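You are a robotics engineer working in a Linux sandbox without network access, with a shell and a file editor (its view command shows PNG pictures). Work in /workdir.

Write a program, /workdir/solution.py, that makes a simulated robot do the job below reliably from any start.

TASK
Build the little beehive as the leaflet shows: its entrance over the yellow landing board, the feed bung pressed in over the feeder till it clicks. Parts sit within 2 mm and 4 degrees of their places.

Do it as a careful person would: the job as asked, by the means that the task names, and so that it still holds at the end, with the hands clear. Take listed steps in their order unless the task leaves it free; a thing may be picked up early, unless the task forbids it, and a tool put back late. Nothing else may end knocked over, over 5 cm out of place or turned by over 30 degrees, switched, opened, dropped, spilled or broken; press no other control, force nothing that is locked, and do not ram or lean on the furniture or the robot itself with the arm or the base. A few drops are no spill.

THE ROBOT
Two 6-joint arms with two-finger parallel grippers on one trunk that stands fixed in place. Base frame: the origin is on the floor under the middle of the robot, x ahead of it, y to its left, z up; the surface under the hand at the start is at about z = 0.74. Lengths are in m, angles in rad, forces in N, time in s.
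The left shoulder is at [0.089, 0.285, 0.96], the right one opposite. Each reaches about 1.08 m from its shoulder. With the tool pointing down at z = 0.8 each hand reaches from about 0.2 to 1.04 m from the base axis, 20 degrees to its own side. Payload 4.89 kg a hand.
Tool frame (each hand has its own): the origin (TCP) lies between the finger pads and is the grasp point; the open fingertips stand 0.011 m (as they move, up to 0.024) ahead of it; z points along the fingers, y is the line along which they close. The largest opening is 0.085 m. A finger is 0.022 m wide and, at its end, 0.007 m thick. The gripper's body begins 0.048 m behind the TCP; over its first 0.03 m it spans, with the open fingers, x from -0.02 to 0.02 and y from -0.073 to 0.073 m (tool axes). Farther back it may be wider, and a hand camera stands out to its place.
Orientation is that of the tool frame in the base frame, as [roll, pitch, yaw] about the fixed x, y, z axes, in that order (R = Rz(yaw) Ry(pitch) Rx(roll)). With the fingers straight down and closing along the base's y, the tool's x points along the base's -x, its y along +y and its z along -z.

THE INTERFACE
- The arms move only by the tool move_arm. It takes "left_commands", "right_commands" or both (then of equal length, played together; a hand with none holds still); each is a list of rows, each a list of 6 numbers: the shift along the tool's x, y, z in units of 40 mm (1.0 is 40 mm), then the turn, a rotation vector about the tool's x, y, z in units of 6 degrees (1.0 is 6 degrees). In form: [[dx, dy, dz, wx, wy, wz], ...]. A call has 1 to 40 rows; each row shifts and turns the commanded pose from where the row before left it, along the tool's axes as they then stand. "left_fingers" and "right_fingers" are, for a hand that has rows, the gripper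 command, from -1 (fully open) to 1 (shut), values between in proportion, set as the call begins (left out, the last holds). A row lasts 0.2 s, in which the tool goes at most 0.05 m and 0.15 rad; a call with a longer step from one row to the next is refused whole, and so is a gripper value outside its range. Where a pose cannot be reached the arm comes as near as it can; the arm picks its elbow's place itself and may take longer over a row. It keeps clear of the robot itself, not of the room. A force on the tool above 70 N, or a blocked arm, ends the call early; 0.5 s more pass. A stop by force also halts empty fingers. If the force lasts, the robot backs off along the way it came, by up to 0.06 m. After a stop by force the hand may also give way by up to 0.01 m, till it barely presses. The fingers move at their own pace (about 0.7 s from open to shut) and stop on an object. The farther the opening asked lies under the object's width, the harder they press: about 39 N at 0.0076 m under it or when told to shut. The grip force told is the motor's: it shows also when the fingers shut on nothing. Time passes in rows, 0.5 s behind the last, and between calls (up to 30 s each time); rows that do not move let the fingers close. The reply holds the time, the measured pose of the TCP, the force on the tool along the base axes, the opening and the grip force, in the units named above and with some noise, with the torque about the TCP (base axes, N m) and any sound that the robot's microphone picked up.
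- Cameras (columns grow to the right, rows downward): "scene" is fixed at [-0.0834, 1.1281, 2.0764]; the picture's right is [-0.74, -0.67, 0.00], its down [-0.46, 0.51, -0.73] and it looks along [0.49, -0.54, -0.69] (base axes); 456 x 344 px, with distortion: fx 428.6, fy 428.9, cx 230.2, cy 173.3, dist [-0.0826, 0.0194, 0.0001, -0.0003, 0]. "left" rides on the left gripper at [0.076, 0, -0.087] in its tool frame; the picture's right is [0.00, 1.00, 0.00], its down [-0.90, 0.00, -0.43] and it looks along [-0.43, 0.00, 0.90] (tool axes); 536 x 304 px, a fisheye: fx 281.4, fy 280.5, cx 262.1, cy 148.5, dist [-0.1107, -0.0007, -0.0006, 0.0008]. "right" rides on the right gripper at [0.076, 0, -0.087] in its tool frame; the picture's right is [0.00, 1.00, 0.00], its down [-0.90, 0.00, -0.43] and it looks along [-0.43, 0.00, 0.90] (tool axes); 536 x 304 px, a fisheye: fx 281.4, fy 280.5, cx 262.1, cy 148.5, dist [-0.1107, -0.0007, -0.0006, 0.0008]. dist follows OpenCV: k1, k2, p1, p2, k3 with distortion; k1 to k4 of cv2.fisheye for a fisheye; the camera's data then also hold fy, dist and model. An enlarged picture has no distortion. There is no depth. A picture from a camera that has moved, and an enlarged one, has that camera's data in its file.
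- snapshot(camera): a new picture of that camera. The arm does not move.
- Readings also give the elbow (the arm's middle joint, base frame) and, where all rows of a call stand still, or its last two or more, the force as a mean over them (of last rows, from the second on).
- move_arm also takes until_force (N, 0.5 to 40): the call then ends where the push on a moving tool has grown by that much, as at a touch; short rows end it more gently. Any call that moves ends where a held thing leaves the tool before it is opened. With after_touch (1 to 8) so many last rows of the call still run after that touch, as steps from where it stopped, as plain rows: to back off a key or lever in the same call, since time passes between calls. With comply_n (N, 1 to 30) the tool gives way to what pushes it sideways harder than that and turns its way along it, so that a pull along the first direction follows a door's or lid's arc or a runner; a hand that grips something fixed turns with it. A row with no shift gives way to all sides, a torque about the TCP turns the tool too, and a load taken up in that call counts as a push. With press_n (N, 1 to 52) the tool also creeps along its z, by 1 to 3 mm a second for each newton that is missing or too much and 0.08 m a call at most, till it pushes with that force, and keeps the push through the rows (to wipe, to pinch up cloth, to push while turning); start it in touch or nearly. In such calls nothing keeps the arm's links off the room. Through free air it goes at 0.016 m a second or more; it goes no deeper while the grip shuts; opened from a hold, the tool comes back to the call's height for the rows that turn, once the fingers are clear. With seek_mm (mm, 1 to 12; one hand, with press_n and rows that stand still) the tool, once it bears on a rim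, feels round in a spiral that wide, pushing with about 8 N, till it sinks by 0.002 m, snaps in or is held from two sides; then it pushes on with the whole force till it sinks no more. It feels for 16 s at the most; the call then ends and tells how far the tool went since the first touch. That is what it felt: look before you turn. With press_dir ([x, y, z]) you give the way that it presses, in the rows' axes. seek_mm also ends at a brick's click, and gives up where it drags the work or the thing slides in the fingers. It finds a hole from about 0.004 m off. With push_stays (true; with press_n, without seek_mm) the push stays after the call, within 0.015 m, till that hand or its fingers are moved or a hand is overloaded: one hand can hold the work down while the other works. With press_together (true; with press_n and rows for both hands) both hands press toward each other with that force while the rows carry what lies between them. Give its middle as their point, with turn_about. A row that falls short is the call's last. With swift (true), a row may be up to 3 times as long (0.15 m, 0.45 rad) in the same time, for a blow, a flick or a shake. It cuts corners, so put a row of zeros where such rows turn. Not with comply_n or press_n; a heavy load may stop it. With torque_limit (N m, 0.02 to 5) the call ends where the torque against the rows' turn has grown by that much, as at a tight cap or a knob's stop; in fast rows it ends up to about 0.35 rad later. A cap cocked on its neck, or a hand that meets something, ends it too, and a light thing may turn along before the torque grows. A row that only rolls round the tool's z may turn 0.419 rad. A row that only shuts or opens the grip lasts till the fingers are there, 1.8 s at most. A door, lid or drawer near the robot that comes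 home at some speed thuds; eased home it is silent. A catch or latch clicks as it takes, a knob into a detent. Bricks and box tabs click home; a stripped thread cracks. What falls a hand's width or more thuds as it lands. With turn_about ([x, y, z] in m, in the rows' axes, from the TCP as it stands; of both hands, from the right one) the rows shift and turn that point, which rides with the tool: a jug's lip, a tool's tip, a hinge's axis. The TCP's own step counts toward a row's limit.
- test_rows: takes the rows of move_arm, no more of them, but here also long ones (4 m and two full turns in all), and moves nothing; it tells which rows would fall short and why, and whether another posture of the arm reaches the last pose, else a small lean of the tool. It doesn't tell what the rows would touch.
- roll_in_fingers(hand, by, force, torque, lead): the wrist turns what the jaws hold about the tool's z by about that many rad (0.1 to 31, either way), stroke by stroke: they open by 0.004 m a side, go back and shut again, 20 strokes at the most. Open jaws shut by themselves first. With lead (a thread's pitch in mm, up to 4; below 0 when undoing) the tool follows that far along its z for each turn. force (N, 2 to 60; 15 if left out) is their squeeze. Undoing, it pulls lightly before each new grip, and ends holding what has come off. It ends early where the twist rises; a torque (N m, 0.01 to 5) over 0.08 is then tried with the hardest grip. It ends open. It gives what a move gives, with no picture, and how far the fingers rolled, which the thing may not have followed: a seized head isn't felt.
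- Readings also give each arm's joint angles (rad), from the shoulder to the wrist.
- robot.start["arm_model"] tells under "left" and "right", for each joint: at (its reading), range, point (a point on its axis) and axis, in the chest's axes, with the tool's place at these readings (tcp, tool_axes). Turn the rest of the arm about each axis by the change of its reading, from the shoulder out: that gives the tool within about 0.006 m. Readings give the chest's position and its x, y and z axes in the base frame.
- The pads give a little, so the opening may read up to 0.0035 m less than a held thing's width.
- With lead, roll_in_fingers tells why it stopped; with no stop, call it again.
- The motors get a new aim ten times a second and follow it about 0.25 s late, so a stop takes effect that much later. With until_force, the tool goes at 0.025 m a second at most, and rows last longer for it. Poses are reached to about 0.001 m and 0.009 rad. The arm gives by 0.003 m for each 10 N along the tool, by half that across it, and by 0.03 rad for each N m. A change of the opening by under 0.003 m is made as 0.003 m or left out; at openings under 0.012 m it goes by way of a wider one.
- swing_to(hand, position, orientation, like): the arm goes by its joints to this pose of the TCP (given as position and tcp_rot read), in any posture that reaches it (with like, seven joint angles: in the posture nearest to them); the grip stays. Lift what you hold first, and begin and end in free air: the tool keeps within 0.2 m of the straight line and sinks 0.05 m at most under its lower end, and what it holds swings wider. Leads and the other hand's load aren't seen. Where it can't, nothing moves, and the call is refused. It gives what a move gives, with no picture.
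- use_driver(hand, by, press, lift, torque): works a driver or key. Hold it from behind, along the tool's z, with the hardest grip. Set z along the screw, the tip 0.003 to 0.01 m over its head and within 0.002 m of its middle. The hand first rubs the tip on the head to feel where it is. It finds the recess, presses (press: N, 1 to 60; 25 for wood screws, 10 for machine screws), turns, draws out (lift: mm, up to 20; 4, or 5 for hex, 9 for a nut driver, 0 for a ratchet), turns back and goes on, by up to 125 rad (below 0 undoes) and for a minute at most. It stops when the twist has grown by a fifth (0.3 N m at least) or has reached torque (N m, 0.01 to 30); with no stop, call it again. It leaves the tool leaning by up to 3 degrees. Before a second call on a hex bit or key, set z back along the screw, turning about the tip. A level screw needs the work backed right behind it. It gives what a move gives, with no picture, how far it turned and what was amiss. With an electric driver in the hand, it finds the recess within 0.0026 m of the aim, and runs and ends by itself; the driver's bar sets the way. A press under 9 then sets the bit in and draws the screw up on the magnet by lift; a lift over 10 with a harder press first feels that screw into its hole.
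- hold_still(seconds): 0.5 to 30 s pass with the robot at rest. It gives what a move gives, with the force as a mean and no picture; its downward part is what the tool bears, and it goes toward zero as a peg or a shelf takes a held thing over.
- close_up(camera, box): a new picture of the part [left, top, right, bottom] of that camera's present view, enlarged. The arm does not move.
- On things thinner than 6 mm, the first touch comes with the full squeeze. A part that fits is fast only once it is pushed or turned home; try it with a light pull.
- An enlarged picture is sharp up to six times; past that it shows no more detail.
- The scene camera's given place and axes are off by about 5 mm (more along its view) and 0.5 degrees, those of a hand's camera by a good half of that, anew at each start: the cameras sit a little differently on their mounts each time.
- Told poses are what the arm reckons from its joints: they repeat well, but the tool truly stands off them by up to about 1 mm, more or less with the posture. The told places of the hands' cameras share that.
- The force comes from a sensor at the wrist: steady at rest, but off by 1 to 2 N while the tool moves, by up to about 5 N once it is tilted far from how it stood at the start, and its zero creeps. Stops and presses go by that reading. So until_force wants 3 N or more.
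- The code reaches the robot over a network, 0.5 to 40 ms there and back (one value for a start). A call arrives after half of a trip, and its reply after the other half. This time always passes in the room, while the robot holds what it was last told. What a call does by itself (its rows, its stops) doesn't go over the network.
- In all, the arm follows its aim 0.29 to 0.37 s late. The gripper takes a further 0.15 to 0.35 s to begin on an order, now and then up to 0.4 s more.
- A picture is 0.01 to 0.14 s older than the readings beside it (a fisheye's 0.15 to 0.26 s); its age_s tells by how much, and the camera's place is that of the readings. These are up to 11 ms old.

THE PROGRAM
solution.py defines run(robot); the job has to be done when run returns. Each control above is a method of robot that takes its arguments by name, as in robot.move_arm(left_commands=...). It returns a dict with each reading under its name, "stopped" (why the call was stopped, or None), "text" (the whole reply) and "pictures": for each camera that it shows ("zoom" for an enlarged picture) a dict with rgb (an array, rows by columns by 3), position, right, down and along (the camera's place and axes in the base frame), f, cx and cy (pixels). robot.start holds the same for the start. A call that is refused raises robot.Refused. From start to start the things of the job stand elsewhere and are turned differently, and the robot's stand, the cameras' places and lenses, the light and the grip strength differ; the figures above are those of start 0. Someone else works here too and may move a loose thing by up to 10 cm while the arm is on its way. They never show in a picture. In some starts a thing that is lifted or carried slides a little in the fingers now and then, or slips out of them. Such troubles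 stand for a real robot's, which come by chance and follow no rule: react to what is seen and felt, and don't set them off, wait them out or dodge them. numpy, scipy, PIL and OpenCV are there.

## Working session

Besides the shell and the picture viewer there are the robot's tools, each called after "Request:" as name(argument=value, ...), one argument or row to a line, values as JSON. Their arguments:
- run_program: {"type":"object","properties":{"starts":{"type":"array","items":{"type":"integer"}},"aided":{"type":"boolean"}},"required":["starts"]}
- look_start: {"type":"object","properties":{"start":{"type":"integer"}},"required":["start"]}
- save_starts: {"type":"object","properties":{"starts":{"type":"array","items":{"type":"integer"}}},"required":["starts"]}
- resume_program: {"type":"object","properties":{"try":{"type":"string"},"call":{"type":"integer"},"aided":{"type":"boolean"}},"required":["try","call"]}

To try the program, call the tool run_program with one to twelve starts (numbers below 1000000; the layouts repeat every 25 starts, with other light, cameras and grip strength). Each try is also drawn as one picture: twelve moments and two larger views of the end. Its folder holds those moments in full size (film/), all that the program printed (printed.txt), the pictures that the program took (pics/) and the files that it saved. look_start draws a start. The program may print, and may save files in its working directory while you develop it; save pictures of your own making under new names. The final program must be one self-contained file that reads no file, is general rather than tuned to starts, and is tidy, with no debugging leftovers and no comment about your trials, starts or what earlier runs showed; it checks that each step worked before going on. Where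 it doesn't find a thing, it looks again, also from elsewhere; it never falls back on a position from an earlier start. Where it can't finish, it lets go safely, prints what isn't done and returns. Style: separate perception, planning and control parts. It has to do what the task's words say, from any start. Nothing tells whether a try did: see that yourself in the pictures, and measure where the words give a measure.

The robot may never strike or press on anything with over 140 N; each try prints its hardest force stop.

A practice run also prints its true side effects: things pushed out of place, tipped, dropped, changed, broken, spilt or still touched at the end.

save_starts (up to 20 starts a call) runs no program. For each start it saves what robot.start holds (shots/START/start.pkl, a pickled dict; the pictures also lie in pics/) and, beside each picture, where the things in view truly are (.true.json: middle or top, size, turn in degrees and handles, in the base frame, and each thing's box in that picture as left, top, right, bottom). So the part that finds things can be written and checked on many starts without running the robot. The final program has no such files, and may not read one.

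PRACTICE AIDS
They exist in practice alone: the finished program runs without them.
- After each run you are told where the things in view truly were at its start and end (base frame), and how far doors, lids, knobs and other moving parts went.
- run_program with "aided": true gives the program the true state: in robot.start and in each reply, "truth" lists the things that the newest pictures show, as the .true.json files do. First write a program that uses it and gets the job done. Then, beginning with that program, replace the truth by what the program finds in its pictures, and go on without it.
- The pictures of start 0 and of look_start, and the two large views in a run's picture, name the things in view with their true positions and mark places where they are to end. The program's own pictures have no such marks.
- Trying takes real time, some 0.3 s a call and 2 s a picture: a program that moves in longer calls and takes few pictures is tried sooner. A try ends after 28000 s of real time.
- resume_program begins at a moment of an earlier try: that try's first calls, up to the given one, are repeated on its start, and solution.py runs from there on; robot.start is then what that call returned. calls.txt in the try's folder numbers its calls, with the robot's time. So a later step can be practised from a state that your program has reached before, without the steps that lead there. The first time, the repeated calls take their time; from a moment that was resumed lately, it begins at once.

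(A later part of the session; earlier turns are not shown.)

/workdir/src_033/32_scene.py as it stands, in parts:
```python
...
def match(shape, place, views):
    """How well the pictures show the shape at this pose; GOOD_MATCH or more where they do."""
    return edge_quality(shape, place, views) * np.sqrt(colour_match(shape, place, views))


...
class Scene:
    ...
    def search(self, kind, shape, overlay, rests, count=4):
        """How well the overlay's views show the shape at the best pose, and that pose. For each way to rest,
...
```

View /workdir/runs/033_start111/film.png

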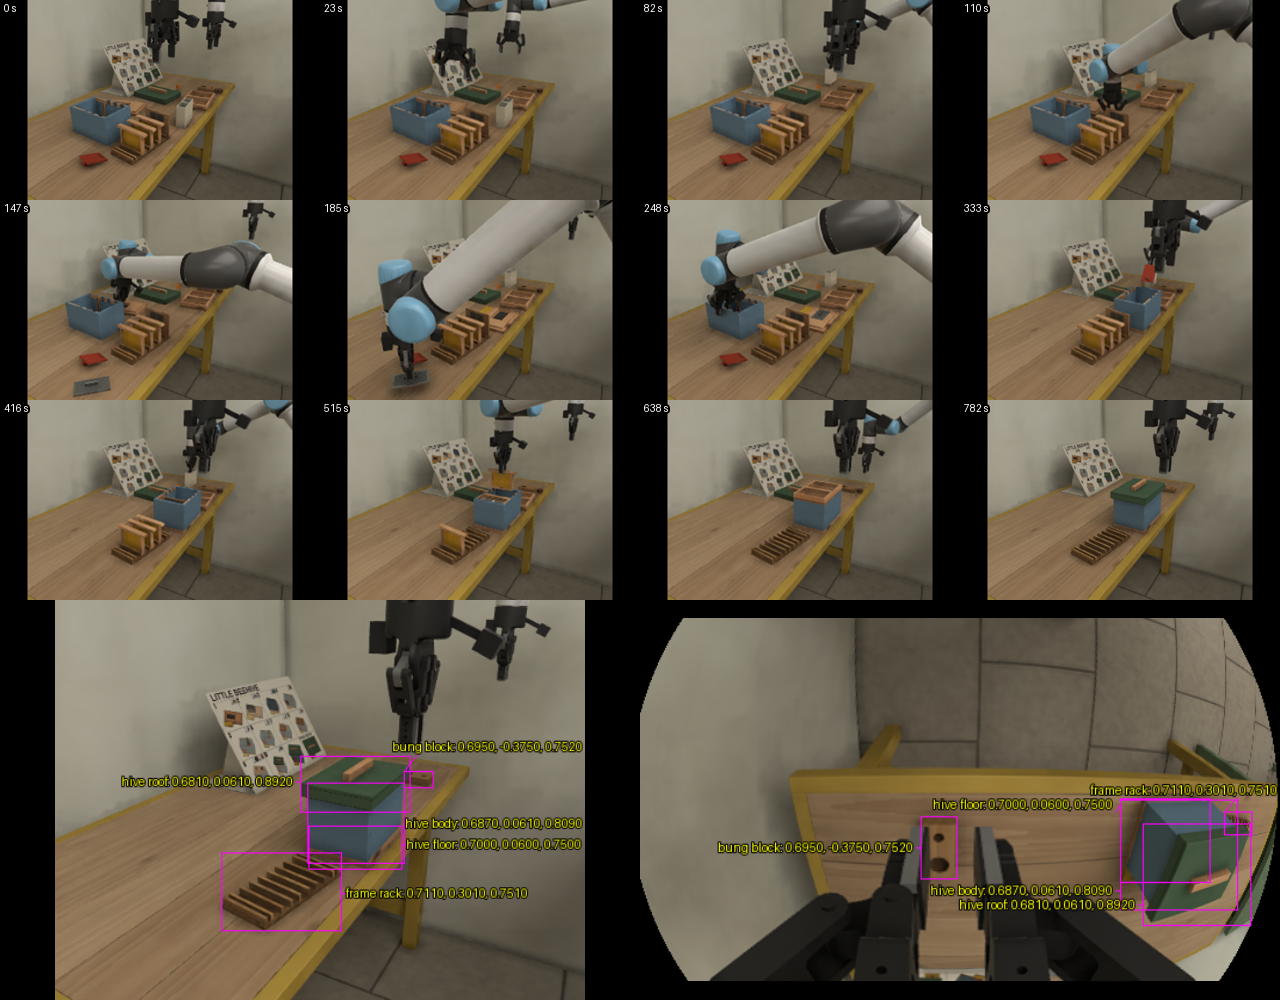

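```bash
cd /workdir/dev; cat > end33.py <<'E'
import numpy as np
# floor, mesh, body, slide, division, f, f, f, feeder, crown, plug, roof, bung : x y z yaw
N=None
R={107:[(730,-4,750,-150),(762,-8,763,-150),(736,-16,809,-150),(742,72,791,-150),(707,-39,808,30),(792,10,817,30),(762,-9,817,30),(731,-27,817,30),(684,-54,808,30),(739,-21,875,-150),(777,1,870,0),(739,-21,892,-150),(687,-51,875,0)],
108:[(760,-19,750,0),(734,-1,763,0),(761,-5,809,0),(710,-79,791,0),(797,0,808,0),(699,1,817,0),(734,1,817,0),(771,1,817,0),(824,1,808,-1),(760,1,875,0),(716,1,870,0),(761,2,892,180),(820,1,875,0)],
109:[(722,1,750,0),(696,20,763,0),(723,14,809,0),(671,-59,791,-1),(759,19,808,179),(661,20,817,180),(697,19,817,179),(733,20,817,180),(789,20,808,0),(723,20,875,0),(678,19,870,0),(723,21,892,0),(783,19,875,0)],
110:[(738,61,750,90),(720,35,763,-90),(725,61,809,90),N,(719,98,808,-90),(720,0,817,-90),(719,35,817,-90),(719,72,817,-90),(718,127,808,-90),(720,62,875,90),(720,18,870,0),(719,62,892,-90),(720,122,875,0)],
111:[(700,60,750,90),N,(687,61,809,90),N,N,(681,-1,817,-90),N,N,(681,124,808,91),(681,61,875,90),(682,17,870,0),(681,61,892,90),(681,121,875,0)],
112:[(760,2,750,-1),(734,21,763,179),(761,15,809,-1),(710,-58,791,0),(798,20,808,-1),(699,21,817,-1),(734,20,817,-1),(770,20,817,-1),(827,19,808,-1),(761,21,875,-1),(717,21,870,0),(762,21,892,0),N],
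113:[(718,-18,750,0),(692,1,763,0),(719,-5,809,1),(669,-79,791,1),(756,1,808,1),(657,1,817,1),(693,0,817,1),(729,2,817,0),(785,0,808,-179),(719,0,875,1),(675,0,870,0),(719,0,892,0),(779,1,875,0)],
114:[(741,-1,750,-90),(760,24,763,-91),(755,-2,809,-90),(681,48,791,-90),(761,-39,808,-90),(760,60,817,-91),(760,24,817,-91),(761,-12,817,-90),(760,-67,808,-91),(760,-2,875,-90),(760,42,870,0),(761,-2,892,90),(760,-62,875,0)],
115:[(776,1,750,-15),(755,27,763,165),(779,15,809,-15),(712,-43,791,-15),(816,10,808,-15),(721,37,817,-15),(756,28,817,-15),(790,18,817,-15),(844,3,808,-16),(780,20,875,-16),(738,32,870,0),(780,19,892,-16),(838,4,875,0)],
116:[(765,-10,750,-60),(769,22,763,-60),(778,-4,809,-60),(689,3,791,-60),(801,-33,808,-60),(752,53,817,-60),(770,22,817,-60),(787,-10,817,-60),(815,-59,808,120),(782,-1,875,-60),(760,37,870,0),(782,-2,892,-60),(812,-53,875,0)]}
names='floor mesh body slide division f3 f2 f1 feeder crown plug roof bung'.split()
nom=np.array([(0,-19),(-25.8,0),(0,-5.5),(-49.5,-79),(38,0),(-62,0),(-26,0),(10,0),(65.4,0),(0,0),(-44,0),(0,0),(60.2,0)])
np.set_printoptions(precision=1,suppress=True,linewidth=200)
print('     ',*[f'{n:>10s}' for n in names]); D=[]
for s,r in R.items():
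    a=np.radians(np.mean([r[2][3],r[9][3]])); M=np.array([[np.cos(a),np.sin(a)],[-np.sin(a),np.cos(a)]])
    d=np.array([M@p[:2]-n if p else [np.nan]*2 for p,n in zip(r,nom)]); d-=np.nanmean(d[[2,9,10,12]],0); D.append(d)
    turn=max(abs((p[3]-r[2][3]+90)%180-90) for p,n in zip(r,names) if p and n not in('plug','bung'))
    print(s,' ',*[f'{x:5.1f}{y:5.1f}' for x,y in d],' max turn',turn)
print('mean ',*[f'{x:5.1f}{y:5.1f}' for x,y in np.nanmean(D,0)])
E
python3 end33.py
```

```text
           floor       mesh       body      slide   division         f3         f2         f1     feeder      crown       plug       roof       bung
107    -0.7 -0.1  -0.6  0.3   0.1 -0.2   0.4  0.1  -1.3 -0.3   0.6 -0.2   0.1  1.2  -0.1  1.3  -1.3  1.2  -0.0  0.1   0.1  0.0  -0.0  0.1  -0.2  0.1  max turn 0
108    -0.2 -0.9  -0.4 -1.9   0.8 -0.4  -0.7 -0.9  -1.2 -0.9   0.8  0.1  -0.2  0.1   0.8  0.1  -1.6  0.1  -0.2  0.1  -0.2  0.1   0.8  1.1  -0.4  0.1  max turn 1
109    -0.7  0.6  -0.9  0.6   0.3  0.1  -2.2  0.6  -1.7 -0.4   0.3  0.6   0.3 -0.4   0.3  0.6   0.9  0.6   0.3  0.6  -0.7 -0.4   0.3  1.6   0.1 -0.4  max turn 1
110    -0.7  0.9  -0.9 -0.1  -0.7  0.4   nan  nan  -1.7  0.9   0.3 -0.1  -0.7  0.9   0.3  0.9  -0.1  1.9   0.3 -0.1   0.3 -0.1   0.3  0.9   0.1 -0.1  max turn 0
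111    -0.9  0.4   nan  nan   0.1 -0.1   nan  nan   nan  nan   0.1  0.4   nan  nan   nan  nan  -2.4  0.4   0.1  0.4   0.1 -0.6   0.1  0.4  -0.1  0.4  max turn 1
112    -0.7  0.4  -1.2 -0.0   0.1 -0.1  -0.2 -0.5  -1.0  0.1  -0.0 -0.7  -1.0 -1.0  -1.0 -0.4   0.6 -0.4  -0.0  0.4  -0.0 -0.3   1.0  0.4   nan  nan  max turn 1
113    -1.2  0.7  -1.1  1.2  -0.0  0.2  -1.8  0.6  -0.9  0.0   0.1  1.8   0.1  0.1   0.1  1.5   0.7 -1.5   0.1 -0.3   0.1  0.5   0.1 -0.3  -0.1 -0.4  max turn 1
114    -1.0 -0.1  -0.2 -0.1   0.0  0.4  -0.5 -0.1  -0.9  0.9   0.1 -0.1   0.0 -0.1   0.0  0.9  -0.4 -0.1   0.0 -0.1   0.1 -0.1   0.0  0.9  -0.2 -0.1  max turn 1
115     1.1 -0.6  -0.3 -0.1   0.2  0.2   0.6 -0.1  -0.8 -0.2   0.4  0.4   0.6  1.1   0.0  0.5   0.7  0.5  -0.2 -0.2   0.2  0.1   0.1 -1.2  -0.2 -0.1  max turn 1
116    -0.8 -0.3  -0.7  0.1   0.5  0.4  -0.6  0.3  -0.9  0.3   0.1  0.9  -0.0  1.0   0.2 -0.3   1.2 -0.5  -0.1 -0.1  -0.0 -0.2   0.7 -0.6  -0.3 -0.1  max turn 0
mean   -0.6  0.1  -0.7 -0.0   0.1  0.1  -0.6  0.0  -1.2  0.0   0.3  0.3  -0.1  0.3   0.1  0.6  -0.2  0.2   0.0  0.1  -0.0 -0.1   0.3  0.3  -0.1 -0.1
```

```bash
cd /workdir/dev; cat > acc2.py <<'E'
import sys,glob,pickle,numpy as np,re
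def rz(a): return np.array([[np.cos(a),-np.sin(a),0],[np.sin(a),np.cos(a),0],[0,0,1]])
nom={'hive floor':(0,-19),'mesh screen':(-25.8,0),'hive body':(0,-5.5),'entrance slide':(-49.5,-79),'division board':(38,0),'wax frame2':(-62,0),'wax frame1':(-26,0),'wax frame0':(10,0),'fondant feeder':(65.4,0),'crown board':(0,0),'cell plug':(-44,0),'hive roof':(0,0),'feed bung':(60.2,0)}
rows={}; runs=[]
for run in sorted(sum([glob.glob(f'/workdir/runs/{p}_start*') for p in sys.argv[1:]],[])):
    if 'is built' not in open(run+'/printed.txt').read(): continue
    got={}
    for f in sorted(glob.glob(run+'/f*.pkl'))[-48:]:
        T=pickle.load(open(f,'rb'))['truth']
        b=[t for t in T if t['name']=='hive body']
        if not b or b[0]['centre'][2]<0.805 or b[0]['centre'][2]>0.812: continue
        b=b[0]; R=rz(np.radians(b['yaw'])); o=np.array(b['centre'])+R@[0,0.0055,0]
        for t in T:
            d=R.T@(np.array(t['centre'])-o)*1000; n=t['name']
            if n=='wax frame': n+=str(int(round((d[0]-10)/-36)))
            if n in nom and np.hypot(*(d[:2]-nom[n]))<8: got[n]=np.r_[d[:2]-nom[n],(t['yaw']-b['yaw']+90)%180-90,t.get('tilt') or 0]
    ref=np.mean([got[n][:2] for n in ('hive body','crown board','cell plug','feed bung') if n in got],0)
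    for n,v in got.items(): v[:2]-=ref; rows.setdefault(n,{})[run[-12:]]=v
np.set_printoptions(precision=1,suppress=True,linewidth=220)
for n,v in rows.items():
    v=np.array(list(v.values())); print(f'{n:16s} n{len(v)} mean',v[:,:2].mean(0),'sd',v[:,:2].std(0),'min',v[:,:2].min(0),'max',v[:,:2].max(0))
for n in ('fondant feeder','mesh screen','hive roof','entrance slide'):
    v=np.array(list(rows[n].values())); print(n); print(np.sort(v[:,0])); print(np.sort(v[:,1]))
pickle.dump(rows,open('/tmp/rows.pkl','wb'))
for k,v in rows['fondant feeder'].items():
    if abs(v[0])>1.2 or abs(v[1])>1.2: print(k,v)
E
python3 acc2.py 023 024 025 027 030 032
```

```text
hive floor       n44 mean [-0.4 -0.1] sd [0.5 0.6] min [-1.7 -1.1] max [0.8 1.6]
mesh screen      n44 mean [-0.9 -0.1] sd [0.6 0.9] min [-1.9 -1.9] max [0.6 1.6]
hive body        n44 mean [-0.1 -0. ] sd [0.4 0.4] min [-0.7 -0.6] max [0.8 1.1]
entrance slide   n44 mean [-0.8 -0.4] sd [0.5 0.5] min [-2.1 -1.1] max [0.6 1.1]
division board   n44 mean [-1.4 -0.2] sd [0.5 0.7] min [-2.2 -1.6] max [-0.2  1.4]
fondant feeder   n44 mean [-0.1 -0.3] sd [0.7 0.8] min [-1.6 -2.2] max [1.4 1.7]
wax frame0       n44 mean [-0.  -0.2] sd [0.6 0.8] min [-1.2 -1.9] max [1.1 1.6]
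wax frame1       n44 mean [-0.1  0. ] sd [0.5 0.8] min [-0.9 -1.9] max [1.1 1.4]
wax frame2       n44 mean [-0.1 -0. ] sd [0.5 0.7] min [-1.2 -1.1] max [1.1 1.8]
crown board      n44 mean [0.1 0. ] sd [0.2 0.3] min [-0.2 -0.6] max [0.6 0.6]
feed bung        n44 mean [-0.1 -0.1] sd [0.2 0.4] min [-0.6 -1.1] max [0.3 0.9]
cell plug        n44 mean [0.1 0.1] sd [0.4 0.5] min [-0.7 -1. ] max [0.8 1.1]
hive roof        n44 mean [0.2 0. ] sd [0.6 0.7] min [-1.  -1.6] max [1.3 1.4]
fondant feeder
[-1.6 -1.4 -1.4 -1.4 -1.1 -1.1 -1.1 -1.1 -1.1 -0.7 -0.6 -0.6 -0.6 -0.4 -0.4 -0.4 -0.3 -0.3 -0.1 -0.1 -0.1 -0.1 -0.1 -0.1  0.   0.1  0.1  0.1  0.3  0.4  0.4  0.4  0.4  0.6  0.6  0.6  0.6  0.6  0.7  0.7  0.7  0.7  0.9
  1.4]
[-2.2 -1.6 -1.4 -1.4 -1.1 -1.1 -1.  -0.9 -0.9 -0.9 -0.9 -0.9 -0.9 -0.9 -0.6 -0.6 -0.6 -0.6 -0.6 -0.4 -0.4 -0.3 -0.2 -0.2 -0.1 -0.1 -0.1 -0.1  0.1  0.1  0.1  0.1  0.1  0.4  0.4  0.4  0.6  0.7  0.7  0.9  0.9  0.9  1.6
  1.7]
mesh screen
[-1.9 -1.9 -1.9 -1.9 -1.9 -1.6 -1.6 -1.4 -1.4 -1.4 -1.4 -1.2 -1.2 -1.2 -1.1 -1.1 -1.1 -1.1 -1.1 -1.1 -1.1 -1.1 -1.  -0.9 -0.9 -0.9 -0.9 -0.9 -0.9 -0.7 -0.7 -0.5 -0.5 -0.4 -0.4 -0.4 -0.4 -0.2 -0.2 -0.1 -0.1 -0.1  0.1
  0.6]
[-1.9 -1.4 -1.3 -1.1 -1.1 -1.1 -0.9 -0.9 -0.9 -0.9 -0.9 -0.9 -0.7 -0.6 -0.6 -0.6 -0.6 -0.6 -0.6 -0.6 -0.2 -0.1 -0.1  0.   0.   0.1  0.1  0.1  0.4  0.4  0.6  0.6  0.6  0.6  0.6  0.7  0.9  0.9  0.9  1.1  1.2  1.4  1.4
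  1.6]
hive roof
[-1.  -0.9 -0.9 -0.9 -0.7 -0.7 -0.4 -0.2 -0.2 -0.2 -0.1  0.   0.   0.1  0.1  0.1  0.1  0.1  0.1  0.1  0.2  0.3  0.3  0.3  0.3  0.3  0.3  0.3  0.3  0.4  0.6  0.6  0.6  0.8  0.8  0.8  0.8  0.8  0.8  1.1  1.1  1.1  1.3
  1.3]
[-1.6 -1.4 -1.1 -1.1 -1.1 -0.9 -0.9 -0.9 -0.7 -0.6 -0.4 -0.4 -0.4 -0.3 -0.2 -0.1 -0.1 -0.1 -0.1 -0.1  0.1  0.1  0.1  0.1  0.1  0.1  0.1  0.2  0.4  0.4  0.4  0.4  0.4  0.6  0.6  0.6  0.6  0.8  0.9  0.9  0.9  1.1  1.1
  1.4]
entrance slide
[-2.1 -1.8 -1.4 -1.4 -1.4 -1.3 -1.2 -1.2 -1.2 -1.2 -1.2 -1.2 -1.2 -1.2 -1.2 -1.2 -1.1 -1.  -1.  -0.9 -0.9 -0.9 -0.8 -0.7 -0.7 -0.7 -0.7 -0.5 -0.5 -0.5 -0.5 -0.5 -0.5 -0.5 -0.5 -0.4 -0.4 -0.4 -0.2 -0.1  0.1  0.3  0.3
  0.6]
[-1.1 -1.1 -0.9 -0.9 -0.9 -0.9 -0.9 -0.9 -0.9 -0.9 -0.9 -0.6 -0.6 -0.6 -0.6 -0.6 -0.6 -0.6 -0.6 -0.6 -0.6 -0.4 -0.4 -0.4 -0.2 -0.2 -0.2 -0.1 -0.1 -0.1 -0.1 -0.1 -0.1 -0.1 -0.1 -0.1  0.   0.1  0.2  0.2  0.6  0.6  0.6
  1.1]
/023_start47 [-0.6 -2.2  1.   0. ]
/024_start50 [-1.4 -0.1  0.   0. ]
/025_start55 [-1.1  1.6  0.   0. ]
/027_start63 [-0.6 -1.4  1.   0. ]
/027_start67 [-1.4 -0.4 -1.   0. ]
/027_start78 [ 1.4 -0.9  0.   0. ]
/030_start61 [-1.6 -0.9  0.   0. ]
/030_start82 [-0.7  1.7  0.   0. ]
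/030_start83 [ 0.1 -1.6  1.   0. ]
032_start100 [-1.4 -0.9  0.   0. ]
032_start101 [-0.4 -1.4  1.   0. ]
```

```bash
cd /workdir; python3 - <<'E'
import json,glob
seen=set()
for f in glob.glob('shots/*/pics/*.true.json'):
    d=json.load(open(f)); 
    if isinstance(d,dict) and len(seen)==0: print(d.keys())
    d=d['things'] if isinstance(d,dict) and 'things' in d else d
    for t in d:
        if t['name'] not in seen and not t.get('tilt'):
            seen.add(t['name']); print({k:v for k,v in t.items() if k not in('box','centre','yaw')})
E
for s in 99 100 101 103 104 105 106; do sed -n '/STEP feeder/,/STEP wax/p' runs/032_start$s/log.txt | cut -c1-150 | grep -v "STEP wax"; done
```

```text
dict_keys(['time_s', 'things'])
{'name': 'hive floor', 'size': [0.194, 0.172, 0.02], 'tilt': 0, 'foot_top_z': [0.74, 0.76]}
{'name': 'mesh screen', 'size': [0.1, 0.056, 0.018], 'tilt': 0, 'foot_top_z': [0.74, 0.758]}
{'name': 'hive body', 'size': [0.194, 0.145, 0.11], 'tilt': 0, 'foot_top_z': [0.74, 0.85]}
{'name': 'division board', 'size': [0.006, 0.108, 0.097], 'tilt': 0, 'foot_top_z': [0.748, 0.845]}
{'name': 'wax frame', 'size': [0.018, 0.121, 0.081], 'tilt': 0, 'foot_top_z': [0.748, 0.829]}
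{'name': 'fondant feeder', 'size': [0.038, 0.104, 0.096], 'tilt': 0, 'foot_top_z': [0.74, 0.836]}
{'name': 'crown board', 'size': [0.194, 0.134, 0.03], 'tilt': 0, 'foot_top_z': [0.74, 0.77]}
{'name': 'cell plug', 'size': [0.022, 0.022, 0.035], 'tilt': 0, 'foot_top_z': [0.74, 0.775]}
{'name': 'hive roof', 'size': [0.212, 0.152, 0.048], 'tilt': 0, 'foot_top_z': [0.74, 0.788]}
{'name': 'feed bung', 'size': [0.036, 0.036, 0.027], 'tilt': 0, 'foot_top_z': [0.74, 0.767]}
{'name': 'bung block', 'size': [0.048, 0.1, 0.024], 'tilt': 0, 'foot_top_z': [0.74, 0.764]}
{'name': 'frame rack', 'size': [0.214, 0.1, 0.022], 'tilt': 0, 'foot_top_z': [0.74, 0.762]}
STEP feeder left tilt 10 cost 0.5 t=470.6
  #37 update feeder q0.26 d[-0.8  0.5 -0.2] r[-0.   0.  -0.2] | err[ 0.2  1.5 -0.2] yaw -0.2 tilt 0
  #38 grasped feeder q0.12 d[-0.5  1.2  0.2] r[-0.1 -0.  -0. ] | err[1.1 0.4 0.1] yaw -0.2 tilt 0
    bias [ 0.6  0.1 -1.5] [0.  0.2 0.1]
  #39 held 0.65* 0.68 0.68 feeder q0.65 d[ 0.4 -0.1  0.2] r[ 0.   0.4 -0.1] | err[0.9 0.  0.6] yaw -0.1 tilt 0
  #40 update body q0.30 d[-0.5 -0.4  0. ] r[ 0.   0.  -0.1] | err[-0.5  0.7  0. ] yaw -0.2 tilt 0
  lowered: over -0.3 of 104, off [-1.4 -0.5] F [-0.5  0.8 -1.5]
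  #41 inspect feeder q0.42 d[ 1.   0.  -0.1] r[0.  0.  0.4] | err[-1.3 -0.2 -0.1] yaw 0.2 tilt 0
STEP feeder left tilt 0 cost 0.3 t=392.3
  #30 update feeder q0.34 d[ 1.5  0.3 -0.2] r[ 0.   0.  -0.3] | err[-0.5 -0.7 -0.2] yaw -0.3 tilt 0
  #31 grasped feeder q0.22 d[-0.3 -0.9  0.1] r[ 0.2 -0.  -0.2] | err[ 0.4 -0.4  0.3] yaw -0.1 tilt 0
    bias [ 0.6 -0.2 -1.8] [ 0.2  0.  -0.2]
  #32 held 0.53* 0.55 0.55 feeder q0.53 d[ 0.1 -0.2  0.5] r[ 0.3  0.2 -0. ] | err[ 0.7 -0.4 -0.1] yaw -0.0 tilt 0
  #33 update body q0.64 d[ 0.6 -0.7 -0. ] r[ 0.  -0.  -0.2] | err[ 0.4 -0.1 -0. ] yaw -0.1 tilt 0
  lowered: over 0.0 of 104, off [0.7 0.4] F [-0.1 -0.7 -2.6]
  #34 inspect feeder q0.34 d[-0.5 -0.5 -0.1] r[ 0.  -0.  -0.1] | err[ 1.   0.3 -0.2] yaw -0.3 tilt 0
STEP feeder right tilt 10 cost 1.0 t=431.1
  #33 update feeder q0.46 d[ 0.   0.3 -0.2] r[-0.   0.  -0.3] | err[ 0.   1.3 -0.2] yaw -0.3 tilt 0
  #34 grasped feeder q0.38 d[-0.2 -0.   0. ] r[ 0.3 -0.   1.5] | err[0.2 1.  0.2] yaw -1.8 tilt 0
    bias [ 0.4  0.8 -1.7] [0.3 0.1 0.9]
  #35 held 0.54* 0.56 0.56 feeder q0.54 d[ 0.3 -0.1  0.1] r[-0.   0.2 -0.1] | err[0.2 1.2 0.2] yaw -1.4 tilt 0
  #36 update body q0.34 d[ 0.5 -1.  -0.1] r[-0.   0.   0.1] | err[ 0.3 -0.7  0.2] yaw -0.1 tilt 0
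  lowered: over -0.6 of 104, off [0.4 0.4] F [ 0.5 -0.6 -2. ]
  #37 inspect feeder q0.41 d[-1.2 -1.3 -0.1] r[-0.  -0.   1.3] | err[-1.4 -0.7 -0. ] yaw 0.2 tilt 0
STEP feeder right tilt 0 cost 0.4 t=519.5
  #34 update feeder q0.40 d[ 0.1 -0.4 -0.1] r[ 0.  -0.  -0.2] | err[-0.2  0.2 -0.2] yaw -0.1 tilt 0
  #35 grasped feeder q0.30 d[0.1 0.2 0.1] r[ 0.1 -0.   0.1] | err[0.1 0.5 0.3] yaw -0.1 tilt 0
    bias [ 0.5 -0.1 -1.2] [-0.   0.2 -0.1]
  #36 held 0.56* 0.59 0.59 feeder q0.56 d[ 0.3 -0.1  0.1] r[0.2 0.3 0. ] | err[0.8 0.3 0.6] yaw -0.0 tilt 0
  #37 update body q0.42 d[-0.6  1.6  0. ] r[ 0.   0.  -0.1] | err[-0.8  0.4 -0. ] yaw -0.1 tilt 0
  lowered: over -0.2 of 104, off [0.1 0.9] F [ 0.5  0.  -1.1]
  #38 inspect feeder q0.43 d[-0.1  0.9 -0.1] r[-0.  -0.  -0.5] | err[-1.5  0.7 -0.1] yaw 0.5 tilt 0
STEP feeder left tilt 0 cost 0.6 t=392.6
  #34 update feeder q0.33 d[ 0.3  0.6 -0.2] r[-0.  -0.  -1.9] | err[-0.7  0.6 -0.2] yaw 0.1 tilt 0
  #35 grasped feeder q0.27 d[0.4 1.5 0. ] r[-0.2 -0.   0.3] | err[1.2 1.1 0.2] yaw -0.1 tilt 0
    bias [ 1.2  1.1 -2.6] [-0.3  0.   0.1]
MISHAP the feeder slipped out of the fingers 414.9
  fallen feeder [0.26 0.21 0.17 0.11 0.11 0.09] [0.26 0.37 0.37 0.17]
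  #36 fallen h0 tilt 0 feeder q0.37 d[  -0.2    5.9 -101.1] r[-0.3  0.2  2.8] | err[-0.6  0.1  0. ] yaw 0.1 tilt 0
STEP feeder left tilt 0 cost 0.6 t=434.5
  #37 update feeder q0.34 d[-0.1  0.1 -0.2] r[ 0.  -0.   0.1] | err[-0.7  0.2 -0.2] yaw 0.2 tilt 0
  #38 grasped feeder q0.28 d[0.8 1.3 0. ] r[-0.3 -0.   0.5] | err[1.5 1.5 0.2] yaw -0.4 tilt 0
    bias [ 1.2  1.  -2.4] [-0.4  0.   0.1]
  #39 held 0.63* 0.63 0.63 feeder q0.63 d[ 0.  0. -0.] r[0.  0.1 0. ] | err[1.1 1.6 0.4] yaw 0.2 tilt 0
  #40 update body q0.36 d[-0.6  0.7 -0.1] r[-0.   0.  -0.2] | err[-0.2  0.1 -0.4] yaw -0.1 tilt 0
  lowered: over 0.2 of 104, off [ 0.6 -0.7] F [-0.4 -0.3 -2. ]
  #41 inspect feeder q0.35 d[ 0.7 -2.  -0.1] r[-0. -0. -0.] | err[-0.8 -0.4 -0.5] yaw -0.1 tilt 0
STEP feeder left tilt 0 cost 0.6 t=388.4
  #32 update feeder q0.39 d[ 0.5  0.1 -0.1] r[ 0.   0.  -0.2] | err[ 0.5  0.1 -0.1] yaw -0.2 tilt 0
  #33 grasped feeder q0.46 d[-0.3 -0.8  0.1] r[ 0. -0.  0.] | err[-0.8  0.3  0.2] yaw -0.2 tilt 0
    bias [ 0.2  0.  -0.7] [0.1 0.1 0. ]
  #34 held 0.57* 0.57 0.57 feeder q0.57 d[ 0.  -0.1 -0.1] r[0.1 0.1 0. ] | err[-0.  -0.7 -0.1] yaw 0.4 tilt 0
  #35 update body q0.32 d[-0.2 -0.4  0. ] r[-0.  0. -0.] | err[ 1.3 -0.6  0.4] yaw -0.2 tilt 0
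  lowered: over -0.2 of 104, off [-0.2  1.1] F [-0.7  1.1 -1.7]
  #36 inspect feeder q0.43 d[-1.2  0.9 -0.1] r[-0.   0.  -0.1] | err[-1.4 -0.1  0.3] yaw -0.3 tilt 0
STEP feeder right tilt 10 cost 0.8 t=471.5
  #36 update feeder q0.40 d[-0.7 -1.  -0.2] r[-0.  -0.   0.2] | err[-0.7  0.  -0.2] yaw 0.2 tilt 0
  #37 grasped feeder q0.27 d[ 0.3  3.1 -0. ] r[-0.4 -0.   0.3] | err[0.8 1.2 0.1] yaw -0.1 tilt 0
    bias [ 1.3  1.1 -2.4] [-0.4  0.   0.2]
  #38 held 0.48* 0.49 0.49 feeder q0.48 d[ 0.1  0.1 -0.1] r[-0.1  0.3  0. ] | err[ 1.6  1.2 -0.6] yaw 0.0 tilt 0
  #39 update body q0.32 d[ 1.9 -1.6 -0. ] r[0.  0.  0.2] | err[ 0.3 -0.3 -0.2] yaw 0.2 tilt 0
  lowered: over 101.7 of 104, off [1.  0.3] F [-1.1 -0.1 -1.9]
  #40 held 0.46* 0.47 0.47 feeder q0.46 d[ 0.1  0.1 -0.1] r[-0.1  0.1 -0. ] | err[1.9 0.6 0.6] yaw 0.0 tilt 0
  #41 update body q0.30 d[ 0.3 -0.3 -0.1] r[0.  0.  0.1] | err[ 0.6 -0.5 -0.2] yaw 0.2 tilt 0
  lowered: over 104.0 of 104, off [ 0.  -0.1] F [-0.9  0.  -2. ]
  #42 held 0.47* 0.47 0.47 feeder q0.47 d[0.1 0.1 0.1] r[ 0.   0.1 -0.1] | err[1.3 0.7 0.1] yaw 0.1 tilt 0
  #43 update body q0.30 d[-0.2  0.4 -0. ] r[ 0.  0. -0.] | err[ 0.4 -0.1 -0.3] yaw 0.2 tilt 0
  lowered: over 103.9 of 104, off [-1.   0.8] F [-0.4  0.3 -1.9]
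  #44 held 0.47* 0.48 0.47 feeder q0.47 d[-0.1 -0.1  0.2] r[0. 0. 0.] | err[1.5 0.4 0.4] yaw 0.1 tilt 0
  #45 update body q0.28 d[ 0.2 -0.2 -0. ] r[ 0.  0. -0.] | err[ 0.6 -0.2 -0.3] yaw 0.2 tilt 0
  lowered: over 0.0 of 104, off [0.3 0.2] F [-0.5 -0.3 -0.1]
  #46 inspect feeder q0.33 d[ 0.2 -1.2 -0.1] r[0.  0.  0.2] | err[-0.8 -0.7 -0.5] yaw 0.4 tilt 0
```

```bash
cd /workdir/dev; cat > acc3.py <<'E'
import sys,glob,pickle,numpy as np,re
rows=pickle.load(open('/tmp/rows.pkl','rb'))
NAMES={'body':'hive body','feeder':'fondant feeder','roof':'hive roof'}
def rz(a): return np.array([[np.cos(a),-np.sin(a)],[np.sin(a),np.cos(a)]])
out={}
for run in sorted(sum([glob.glob(f'/workdir/runs/{p}_start*') for p in sys.argv[1:]],[])):
    key=run[-12:]
    if key not in rows['hive body']: continue
    lines=open(run+'/log.txt').read().split('\n'); fr=0; held=host=off=None
    for l in lines:
        m=re.match(r'  #(\d+) (held|update|inspect)',l)
        if l.startswith('STEP'): host=None
        if l.startswith('  lowered'): off=np.array(re.search(r'off \[(.*?)\]',l).group(1).split(),float)
        if not m: continue
        e=re.search(r'err\[(.*?)\]',l); e=np.array(e.group(1).split(),float) if e else None
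        if m.group(2)=='held': held=(int(m.group(1)),e)
        if m.group(2)=='update' and re.search('update (body|floor|crown)',l): host=e
        if m.group(2)=='inspect':
            r=pickle.load(open(f'{run}/f{held[0]:03d}.pkl','rb')); n=NAMES.get(r['kind'],r['kind'])
            if n=='wax frame': n+=str(fr); fr+=1
            b=[t for t in r['truth'] if t['name'] in('hive body','hive floor') and np.linalg.norm(np.array(t['centre'])[:2]-r['after'][:2,3])<0.13]
            if n not in rows or key not in rows[n] or not b or held[1] is None or host is None: continue
            dev=rows[n][key][:2]-np.mean([v[:2] for v in rows[n].values()],0)
            if n=='mesh screen': dev=dev-(rows['hive floor'][key][:2]-[-0.4,-0.1])
            T=r['tool'][:3,:3]; y=T[:2,1]/np.linalg.norm(T[:2,1]); x=np.array([-y[1],y[0]]); x*=np.sign(x@T[:2,0]); A=np.c_[x,y]
            H=rz(np.radians(b[0]['yaw'])); G=r['after'][:2,:2]
            out.setdefault(re.sub(r'\d','',n),[]).append(np.r_[A.T@H@dev,A.T@(T@held[1])[:2],A.T@host[:2],A.T@G@off,r['hand']=='left',np.degrees(np.arcsin(T[2,0]))])
np.set_printoptions(precision=2,suppress=True,linewidth=220)
print('cols: final dev | held err | host err | off   (level tool axes)')
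for n,v in out.items():
    v=np.array(v); print(f'{n:15s} n{len(v):3d} mean',v[:,:8].mean(0),'sd',v[:,:8].std(0))
    for h in (1,0):
        w=v[v[:,8]==h]
        if len(w)>4: print('      ',['right','left'][h],len(w),w[:,:8].mean(0),w[:,:2].std(0))
    pred=-v[:,2:4]+v[:,4:6]+v[:,6:8]; print('       corr with predicted',[np.corrcoef(pred[:,k],v[:,k])[0,1].round(2) for k in (0,1)],'with off',[np.corrcoef(v[:,6+k],v[:,k])[0,1].round(2) for k in (0,1)],'with tilt',np.corrcoef(v[:,9],v[:,0])[0,1].round(2))
pickle.dump(out,open('/tmp/out.pkl','wb'))
E
python3 acc3.py 023 024 025 027 030 032
```

```text
cols: final dev | held err | host err | off   (level tool axes)
mesh screen     n 44 mean [ 0.21 -0.09 -0.95  0.16  0.07  0.18 -0.22 -0.03] sd [0.49 0.68 0.39 0.41 0.56 0.45 0.3  0.3 ]
       left 14 [ 0.12 -0.11 -0.81  0.31  0.24  0.33 -0.11 -0.  ] [0.46 0.68]
       right 30 [ 0.25 -0.08 -1.02  0.1  -0.    0.1  -0.27 -0.05] [0.5  0.68]
       corr with predicted [np.float64(-0.35), np.float64(0.47)] with off [np.float64(0.07), np.float64(0.46)] with tilt -0.15
hive body       n 44 mean [ 0.05 -0.07 -0.4   0.03 -0.24  0.02 -0.22 -0.02] sd [0.41 0.4  0.57 0.52 0.54 0.5  0.35 0.47]
       left 44 [ 0.05 -0.07 -0.4   0.03 -0.24  0.02 -0.22 -0.02] [0.41 0.4 ]
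       corr with predicted [np.float64(-0.0), np.float64(-0.14)] with off [np.float64(-0.06), np.float64(-0.18)] with tilt 0.03
entrance slide  n 44 mean [ 0.14  0.09 -0.75  0.23 -0.59  0.41 -0.05 -0.04] sd [0.48 0.54 0.65 0.4  0.55 0.39 0.33 0.33]
       right 43 [ 0.14  0.1  -0.77  0.23 -0.62  0.42 -0.06 -0.05] [0.48 0.54]
       corr with predicted [np.float64(-0.08), np.float64(0.07)] with off [np.float64(-0.05), np.float64(0.13)] with tilt 0.2
division board  n 44 mean [-0.21  0.03 -0.15  0.23 -0.56  0.42 -0.03 -0.06] sd [0.72 0.54 0.53 0.47 0.56 0.44 0.48 0.59]
       left 43 [-0.25  0.03 -0.14  0.23 -0.55  0.42 -0.05 -0.07] [0.68 0.54]
       corr with predicted [np.float64(0.36), np.float64(0.26)] with off [np.float64(0.55), np.float64(0.29)] with tilt -0.21
fondant feeder  n 44 mean [-0.39 -0.11  0.64 -0.03  0.13 -0.1  -0.08  0.02] sd [0.61 0.82 0.43 0.65 0.4  0.52 0.64 0.54]
       left 34 [-0.37 -0.03  0.65 -0.05  0.14 -0.08 -0.12  0.07] [0.57 0.8 ]
       right 10 [-0.47 -0.38  0.57  0.05  0.09 -0.16  0.07 -0.14] [0.73 0.82]
       corr with predicted [np.float64(0.42), np.float64(0.72)] with off [np.float64(0.45), np.float64(0.53)] with tilt -0.33
wax frame       n132 mean [-0.18  0.12 -0.11  0.21 -0.43  0.43  0.   -0.1 ] sd [0.72 0.49 0.66 0.55 0.52 0.47 0.49 0.36]
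       left 130 [-0.2   0.12 -0.11  0.21 -0.43  0.44 -0.   -0.1 ] [0.72 0.5 ]
       corr with predicted [np.float64(0.38), np.float64(0.09)] with off [np.float64(0.45), np.float64(0.25)] with tilt -0.12
crown board     n 44 mean [ 0.01  0.02 -0.1   0.01  0.04  0.02 -0.15  0.03] sd [0.27 0.22 0.46 0.48 0.47 0.49 0.31 0.36]
       left 8 [-0.02  0.08 -0.24  0.11 -0.14  0.58 -0.25  0.04] [0.33 0.2 ]
       right 36 [ 0.01  0.01 -0.08 -0.01  0.08 -0.1  -0.12  0.03] [0.26 0.22]
       corr with predicted [np.float64(0.05), np.float64(0.37)] with off [np.float64(0.21), np.float64(0.41)] with tilt 0.16
feed bung       n 44 mean [-0.01  0.11 -0.44  0.22 -0.3   0.24  0.01  0.1 ] sd [0.28 0.37 0.63 0.44 0.49 0.48 0.49 0.42]
       right 44 [-0.01  0.11 -0.44  0.22 -0.3   0.24  0.01  0.1 ] [0.28 0.37]
       corr with predicted [np.float64(0.0), np.float64(0.09)] with off [np.float64(-0.1), np.float64(0.22)] with tilt 0.08
cell plug       n 44 mean [-0.05  0.05 -0.39  0.3  -0.32  0.21 -0.05  0.09] sd [0.44 0.41 0.67 0.4  0.52 0.48 0.43 0.41]
       left 5 [ 0.13 -0.02 -0.61  0.28  0.01  0.26 -0.44 -0.11] [0.18 0.34]
       right 39 [-0.07  0.05 -0.36  0.3  -0.36  0.2   0.    0.11] [0.46 0.42]
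       corr with predicted [np.float64(0.45), np.float64(0.21)] with off [np.float64(0.15), np.float64(0.39)] with tilt -0.26
hive roof       n 44 mean [ 0.08 -0.01 -0.31 -0.15 -0.1  -0.15 -0.14 -0.01] sd [0.59 0.71 0.58 0.82 0.52 0.44 0.45 0.37]
       right 44 [ 0.08 -0.01 -0.31 -0.15 -0.1  -0.15 -0.14 -0.01] [0.59 0.71]
       corr with predicted [np.float64(0.73), np.float64(0.76)] with off [np.float64(0.62), np.float64(0.31)] with tilt 0.42
```

```bash
cd /workdir/runs; python3 - <<'E'
import re,glob,numpy as np
np.set_printoptions(precision=1,suppress=True,linewidth=220)
for run in sorted(glob.glob('032_start*')+glob.glob('030_start*')):
    log=open(run+'/log.txt').read()
    m=list(re.finditer(r'STEP feeder (\w+) tilt (\d+).* t=([\d.]+)',log))[-1]; t0=float(m.group(3))
    n=re.search(r'STEP wax frame.* t=([\d.]+)',log); t1=float(n.group(1))
    offs=re.findall(r'over (\S+) of 104, off \[(.*?)\]',log[m.start():n.start()])
    L=[l for l in open(run+'/moves.txt') if t0<float(l.split()[0])<=t1 and l.split()[1]==m.group(1)]
    P=[np.array(eval(re.search(r'\} (\[.*?\])',l).group(1)))*1000 for l in L]
    k=max(i for i,l in enumerate(L) if 'until_force' in l)
    print(run[-8:],m.group(1)[0],m.group(2),len(offs),offs[-1][1],'|',*[(P[i]-P[k-2]) for i in range(k-4,k+2)])
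E
```

```text
_start61 l 0 1  1.3 -0.1 | [ 0.6 -0.7  4.2] [0.4 1.5 0.3] [0. 0. 0.] [ 0.4  0.2 -6.6] [   0.4   -0.9 -107.3] [   0.5   -0.9 -107.2]
_start69 l 10 1 0.2 0.  | [-0.2  0.4  3.2] [0.9 0.9 0.3] [0. 0. 0.] [ 0.   0.8 -6.7] [   0.7    0.8 -107.7] [   0.7    0.8 -107.5]
_start79 l 0 1 -0.5  0.9 | [-1.5  0.2  4.9] [-0.7  0.7  2.1] [0. 0. 0.] [ 0.3  0.1 -5.1] [   0.     0.6 -106.3] [   0.     0.6 -106.1]
_start80 l 0 1  0.1 -0.7 | [-0.4 -0.1  4.6] [ 1.3 -0.7  1.8] [0. 0. 0.] [-0.1  0.  -5.6] [  -0.4   -0.5 -106.7] [  -0.3   -0.4 -106.6]
_start81 l 10 4 -1.1  0.5 | [ 0.7 -0.5  4.5] [0.4 0.8 1.9] [0. 0. 0.] [-0.1  0.4 -5.3] [   0.7    0.7 -106.2] [   0.6    0.7 -106.1]
_start82 r 0 1 0.4 1.1 | [0.2 1.2 4.4] [0.  1.2 1.7] [0. 0. 0.] [-0.1 -0.3 -5.5] [   0.2   -0.1 -106.8] [   0.2   -0.1 -106.7]
_start83 l 10 4 -0.9 -0.6 | [ 0.4 -1.7  3.9] [-0.1 -0.1  0.4] [0. 0. 0.] [ 0.  -0.1 -6.9] [   0.8   -0.9 -106.7] [   0.8   -0.9 -106.6]
_start84 l 0 1  0.2 -0.3 | [-0.1 -0.1  4.6] [0.9 0.4 1.7] [0. 0. 0.] [ 0.7  0.  -5.2] [   0.6   -0.4 -106.7] [   0.6   -0.3 -106.7]
_start85 r 10 1 -0.6  0.8 | [0.2 0.9 4. ] [-1.6  0.3  1.6] [0. 0. 0.] [-0.5  0.  -5.4] [   0.     0.8 -106.6] [   0.     0.8 -106.5]
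_start86 l 0 1 -0.4 -0.2 | [ 0.9 -0.6  4.9] [1.  0.7 3. ] [0. 0. 0.] [ 0.4  0.  -4.5] [   1.    -0.3 -105.7] [   1.    -0.3 -105.6]
start100 l 0 1 0.7 0.4 | [-0.1  0.   4.3] [ 0.1 -0.2  1.5] [0. 0. 0.] [-0.1  0.7 -5.9] [  -0.4    0.7 -106.9] [  -0.4    0.7 -106.8]
start101 r 10 1 0.4 0.4 | [-0.4 -0.1  5.1] [0.7 0.8 1.7] [0. 0. 0.] [-0.6  0.2 -4.9] [  -0.3   -0.1 -107. ] [  -0.3   -0.1 -106.8]
start102 r 10 1  0.6 -0.3 | [ 1.  -0.1  4.1] [ 0.1 -0.7  2.2] [0. 0. 0.] [ 0.4  0.1 -6. ] [   1.    -0.3 -106.7] [   1.    -0.3 -106.6]
start103 r 0 1 0.1 0.9 | [ 0.4 -0.8  4.8] [ 0.6 -0.8  1.8] [0. 0. 0.] [-0.3 -0.1 -6. ] [   0.2    0.3 -106.8] [   0.3    0.4 -106.7]
start104 l 0 1  0.6 -0.7 | [-0.1  0.6  4.1] [-0.9 -1.3  1.8] [0. 0. 0.] [ 0.1 -0.3 -5.3] [   0.5    0.2 -106.5] [   0.5    0.2 -106.4]
start105 l 0 1 -0.2  1.1 | [-0.3  0.1  5.3] [ 1.5 -0.1  2.8] [0. 0. 0.] [ 0.1  0.1 -5.9] [  -0.3   -0.2 -106.3] [  -0.3   -0.2 -106.2]
start106 r 10 4 0.3 0.2 | [-1.7  0.3  4.6] [-1.7  0.2  1.6] [0. 0. 0.] [-0.9  0.  -4.7] [  -0.2   -0.5 -106.6] [  -0.3   -0.4 -106.5]
_start97 r 10 1  0.2 -0.3 | [-0.5  0.4  4.2] [ 1.2 -0.4  1.9] [0. 0. 0.] [ 0.1  0.  -5.5] [   0.4   -0.4 -106.8] [   0.4   -0.4 -106.9]
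_start98 l 0 1 -0.2 -0.3 | [1.2 0.  4.4] [ 0.6 -0.8  2.6] [0. 0. 0.] [ 0.2 -0.2 -5.5] [   0.9   -0.5 -106.4] [   0.9   -0.5 -106.2]
_start99 l 10 1 -1.4 -0.5 | [0.8 0.6 4.5] [ 0.  -0.1  1.7] [0. 0. 0.] [ 0.5  0.  -4.8] [   0.7   -0.2 -106.9] [   0.8   -0.2 -106.7]
```

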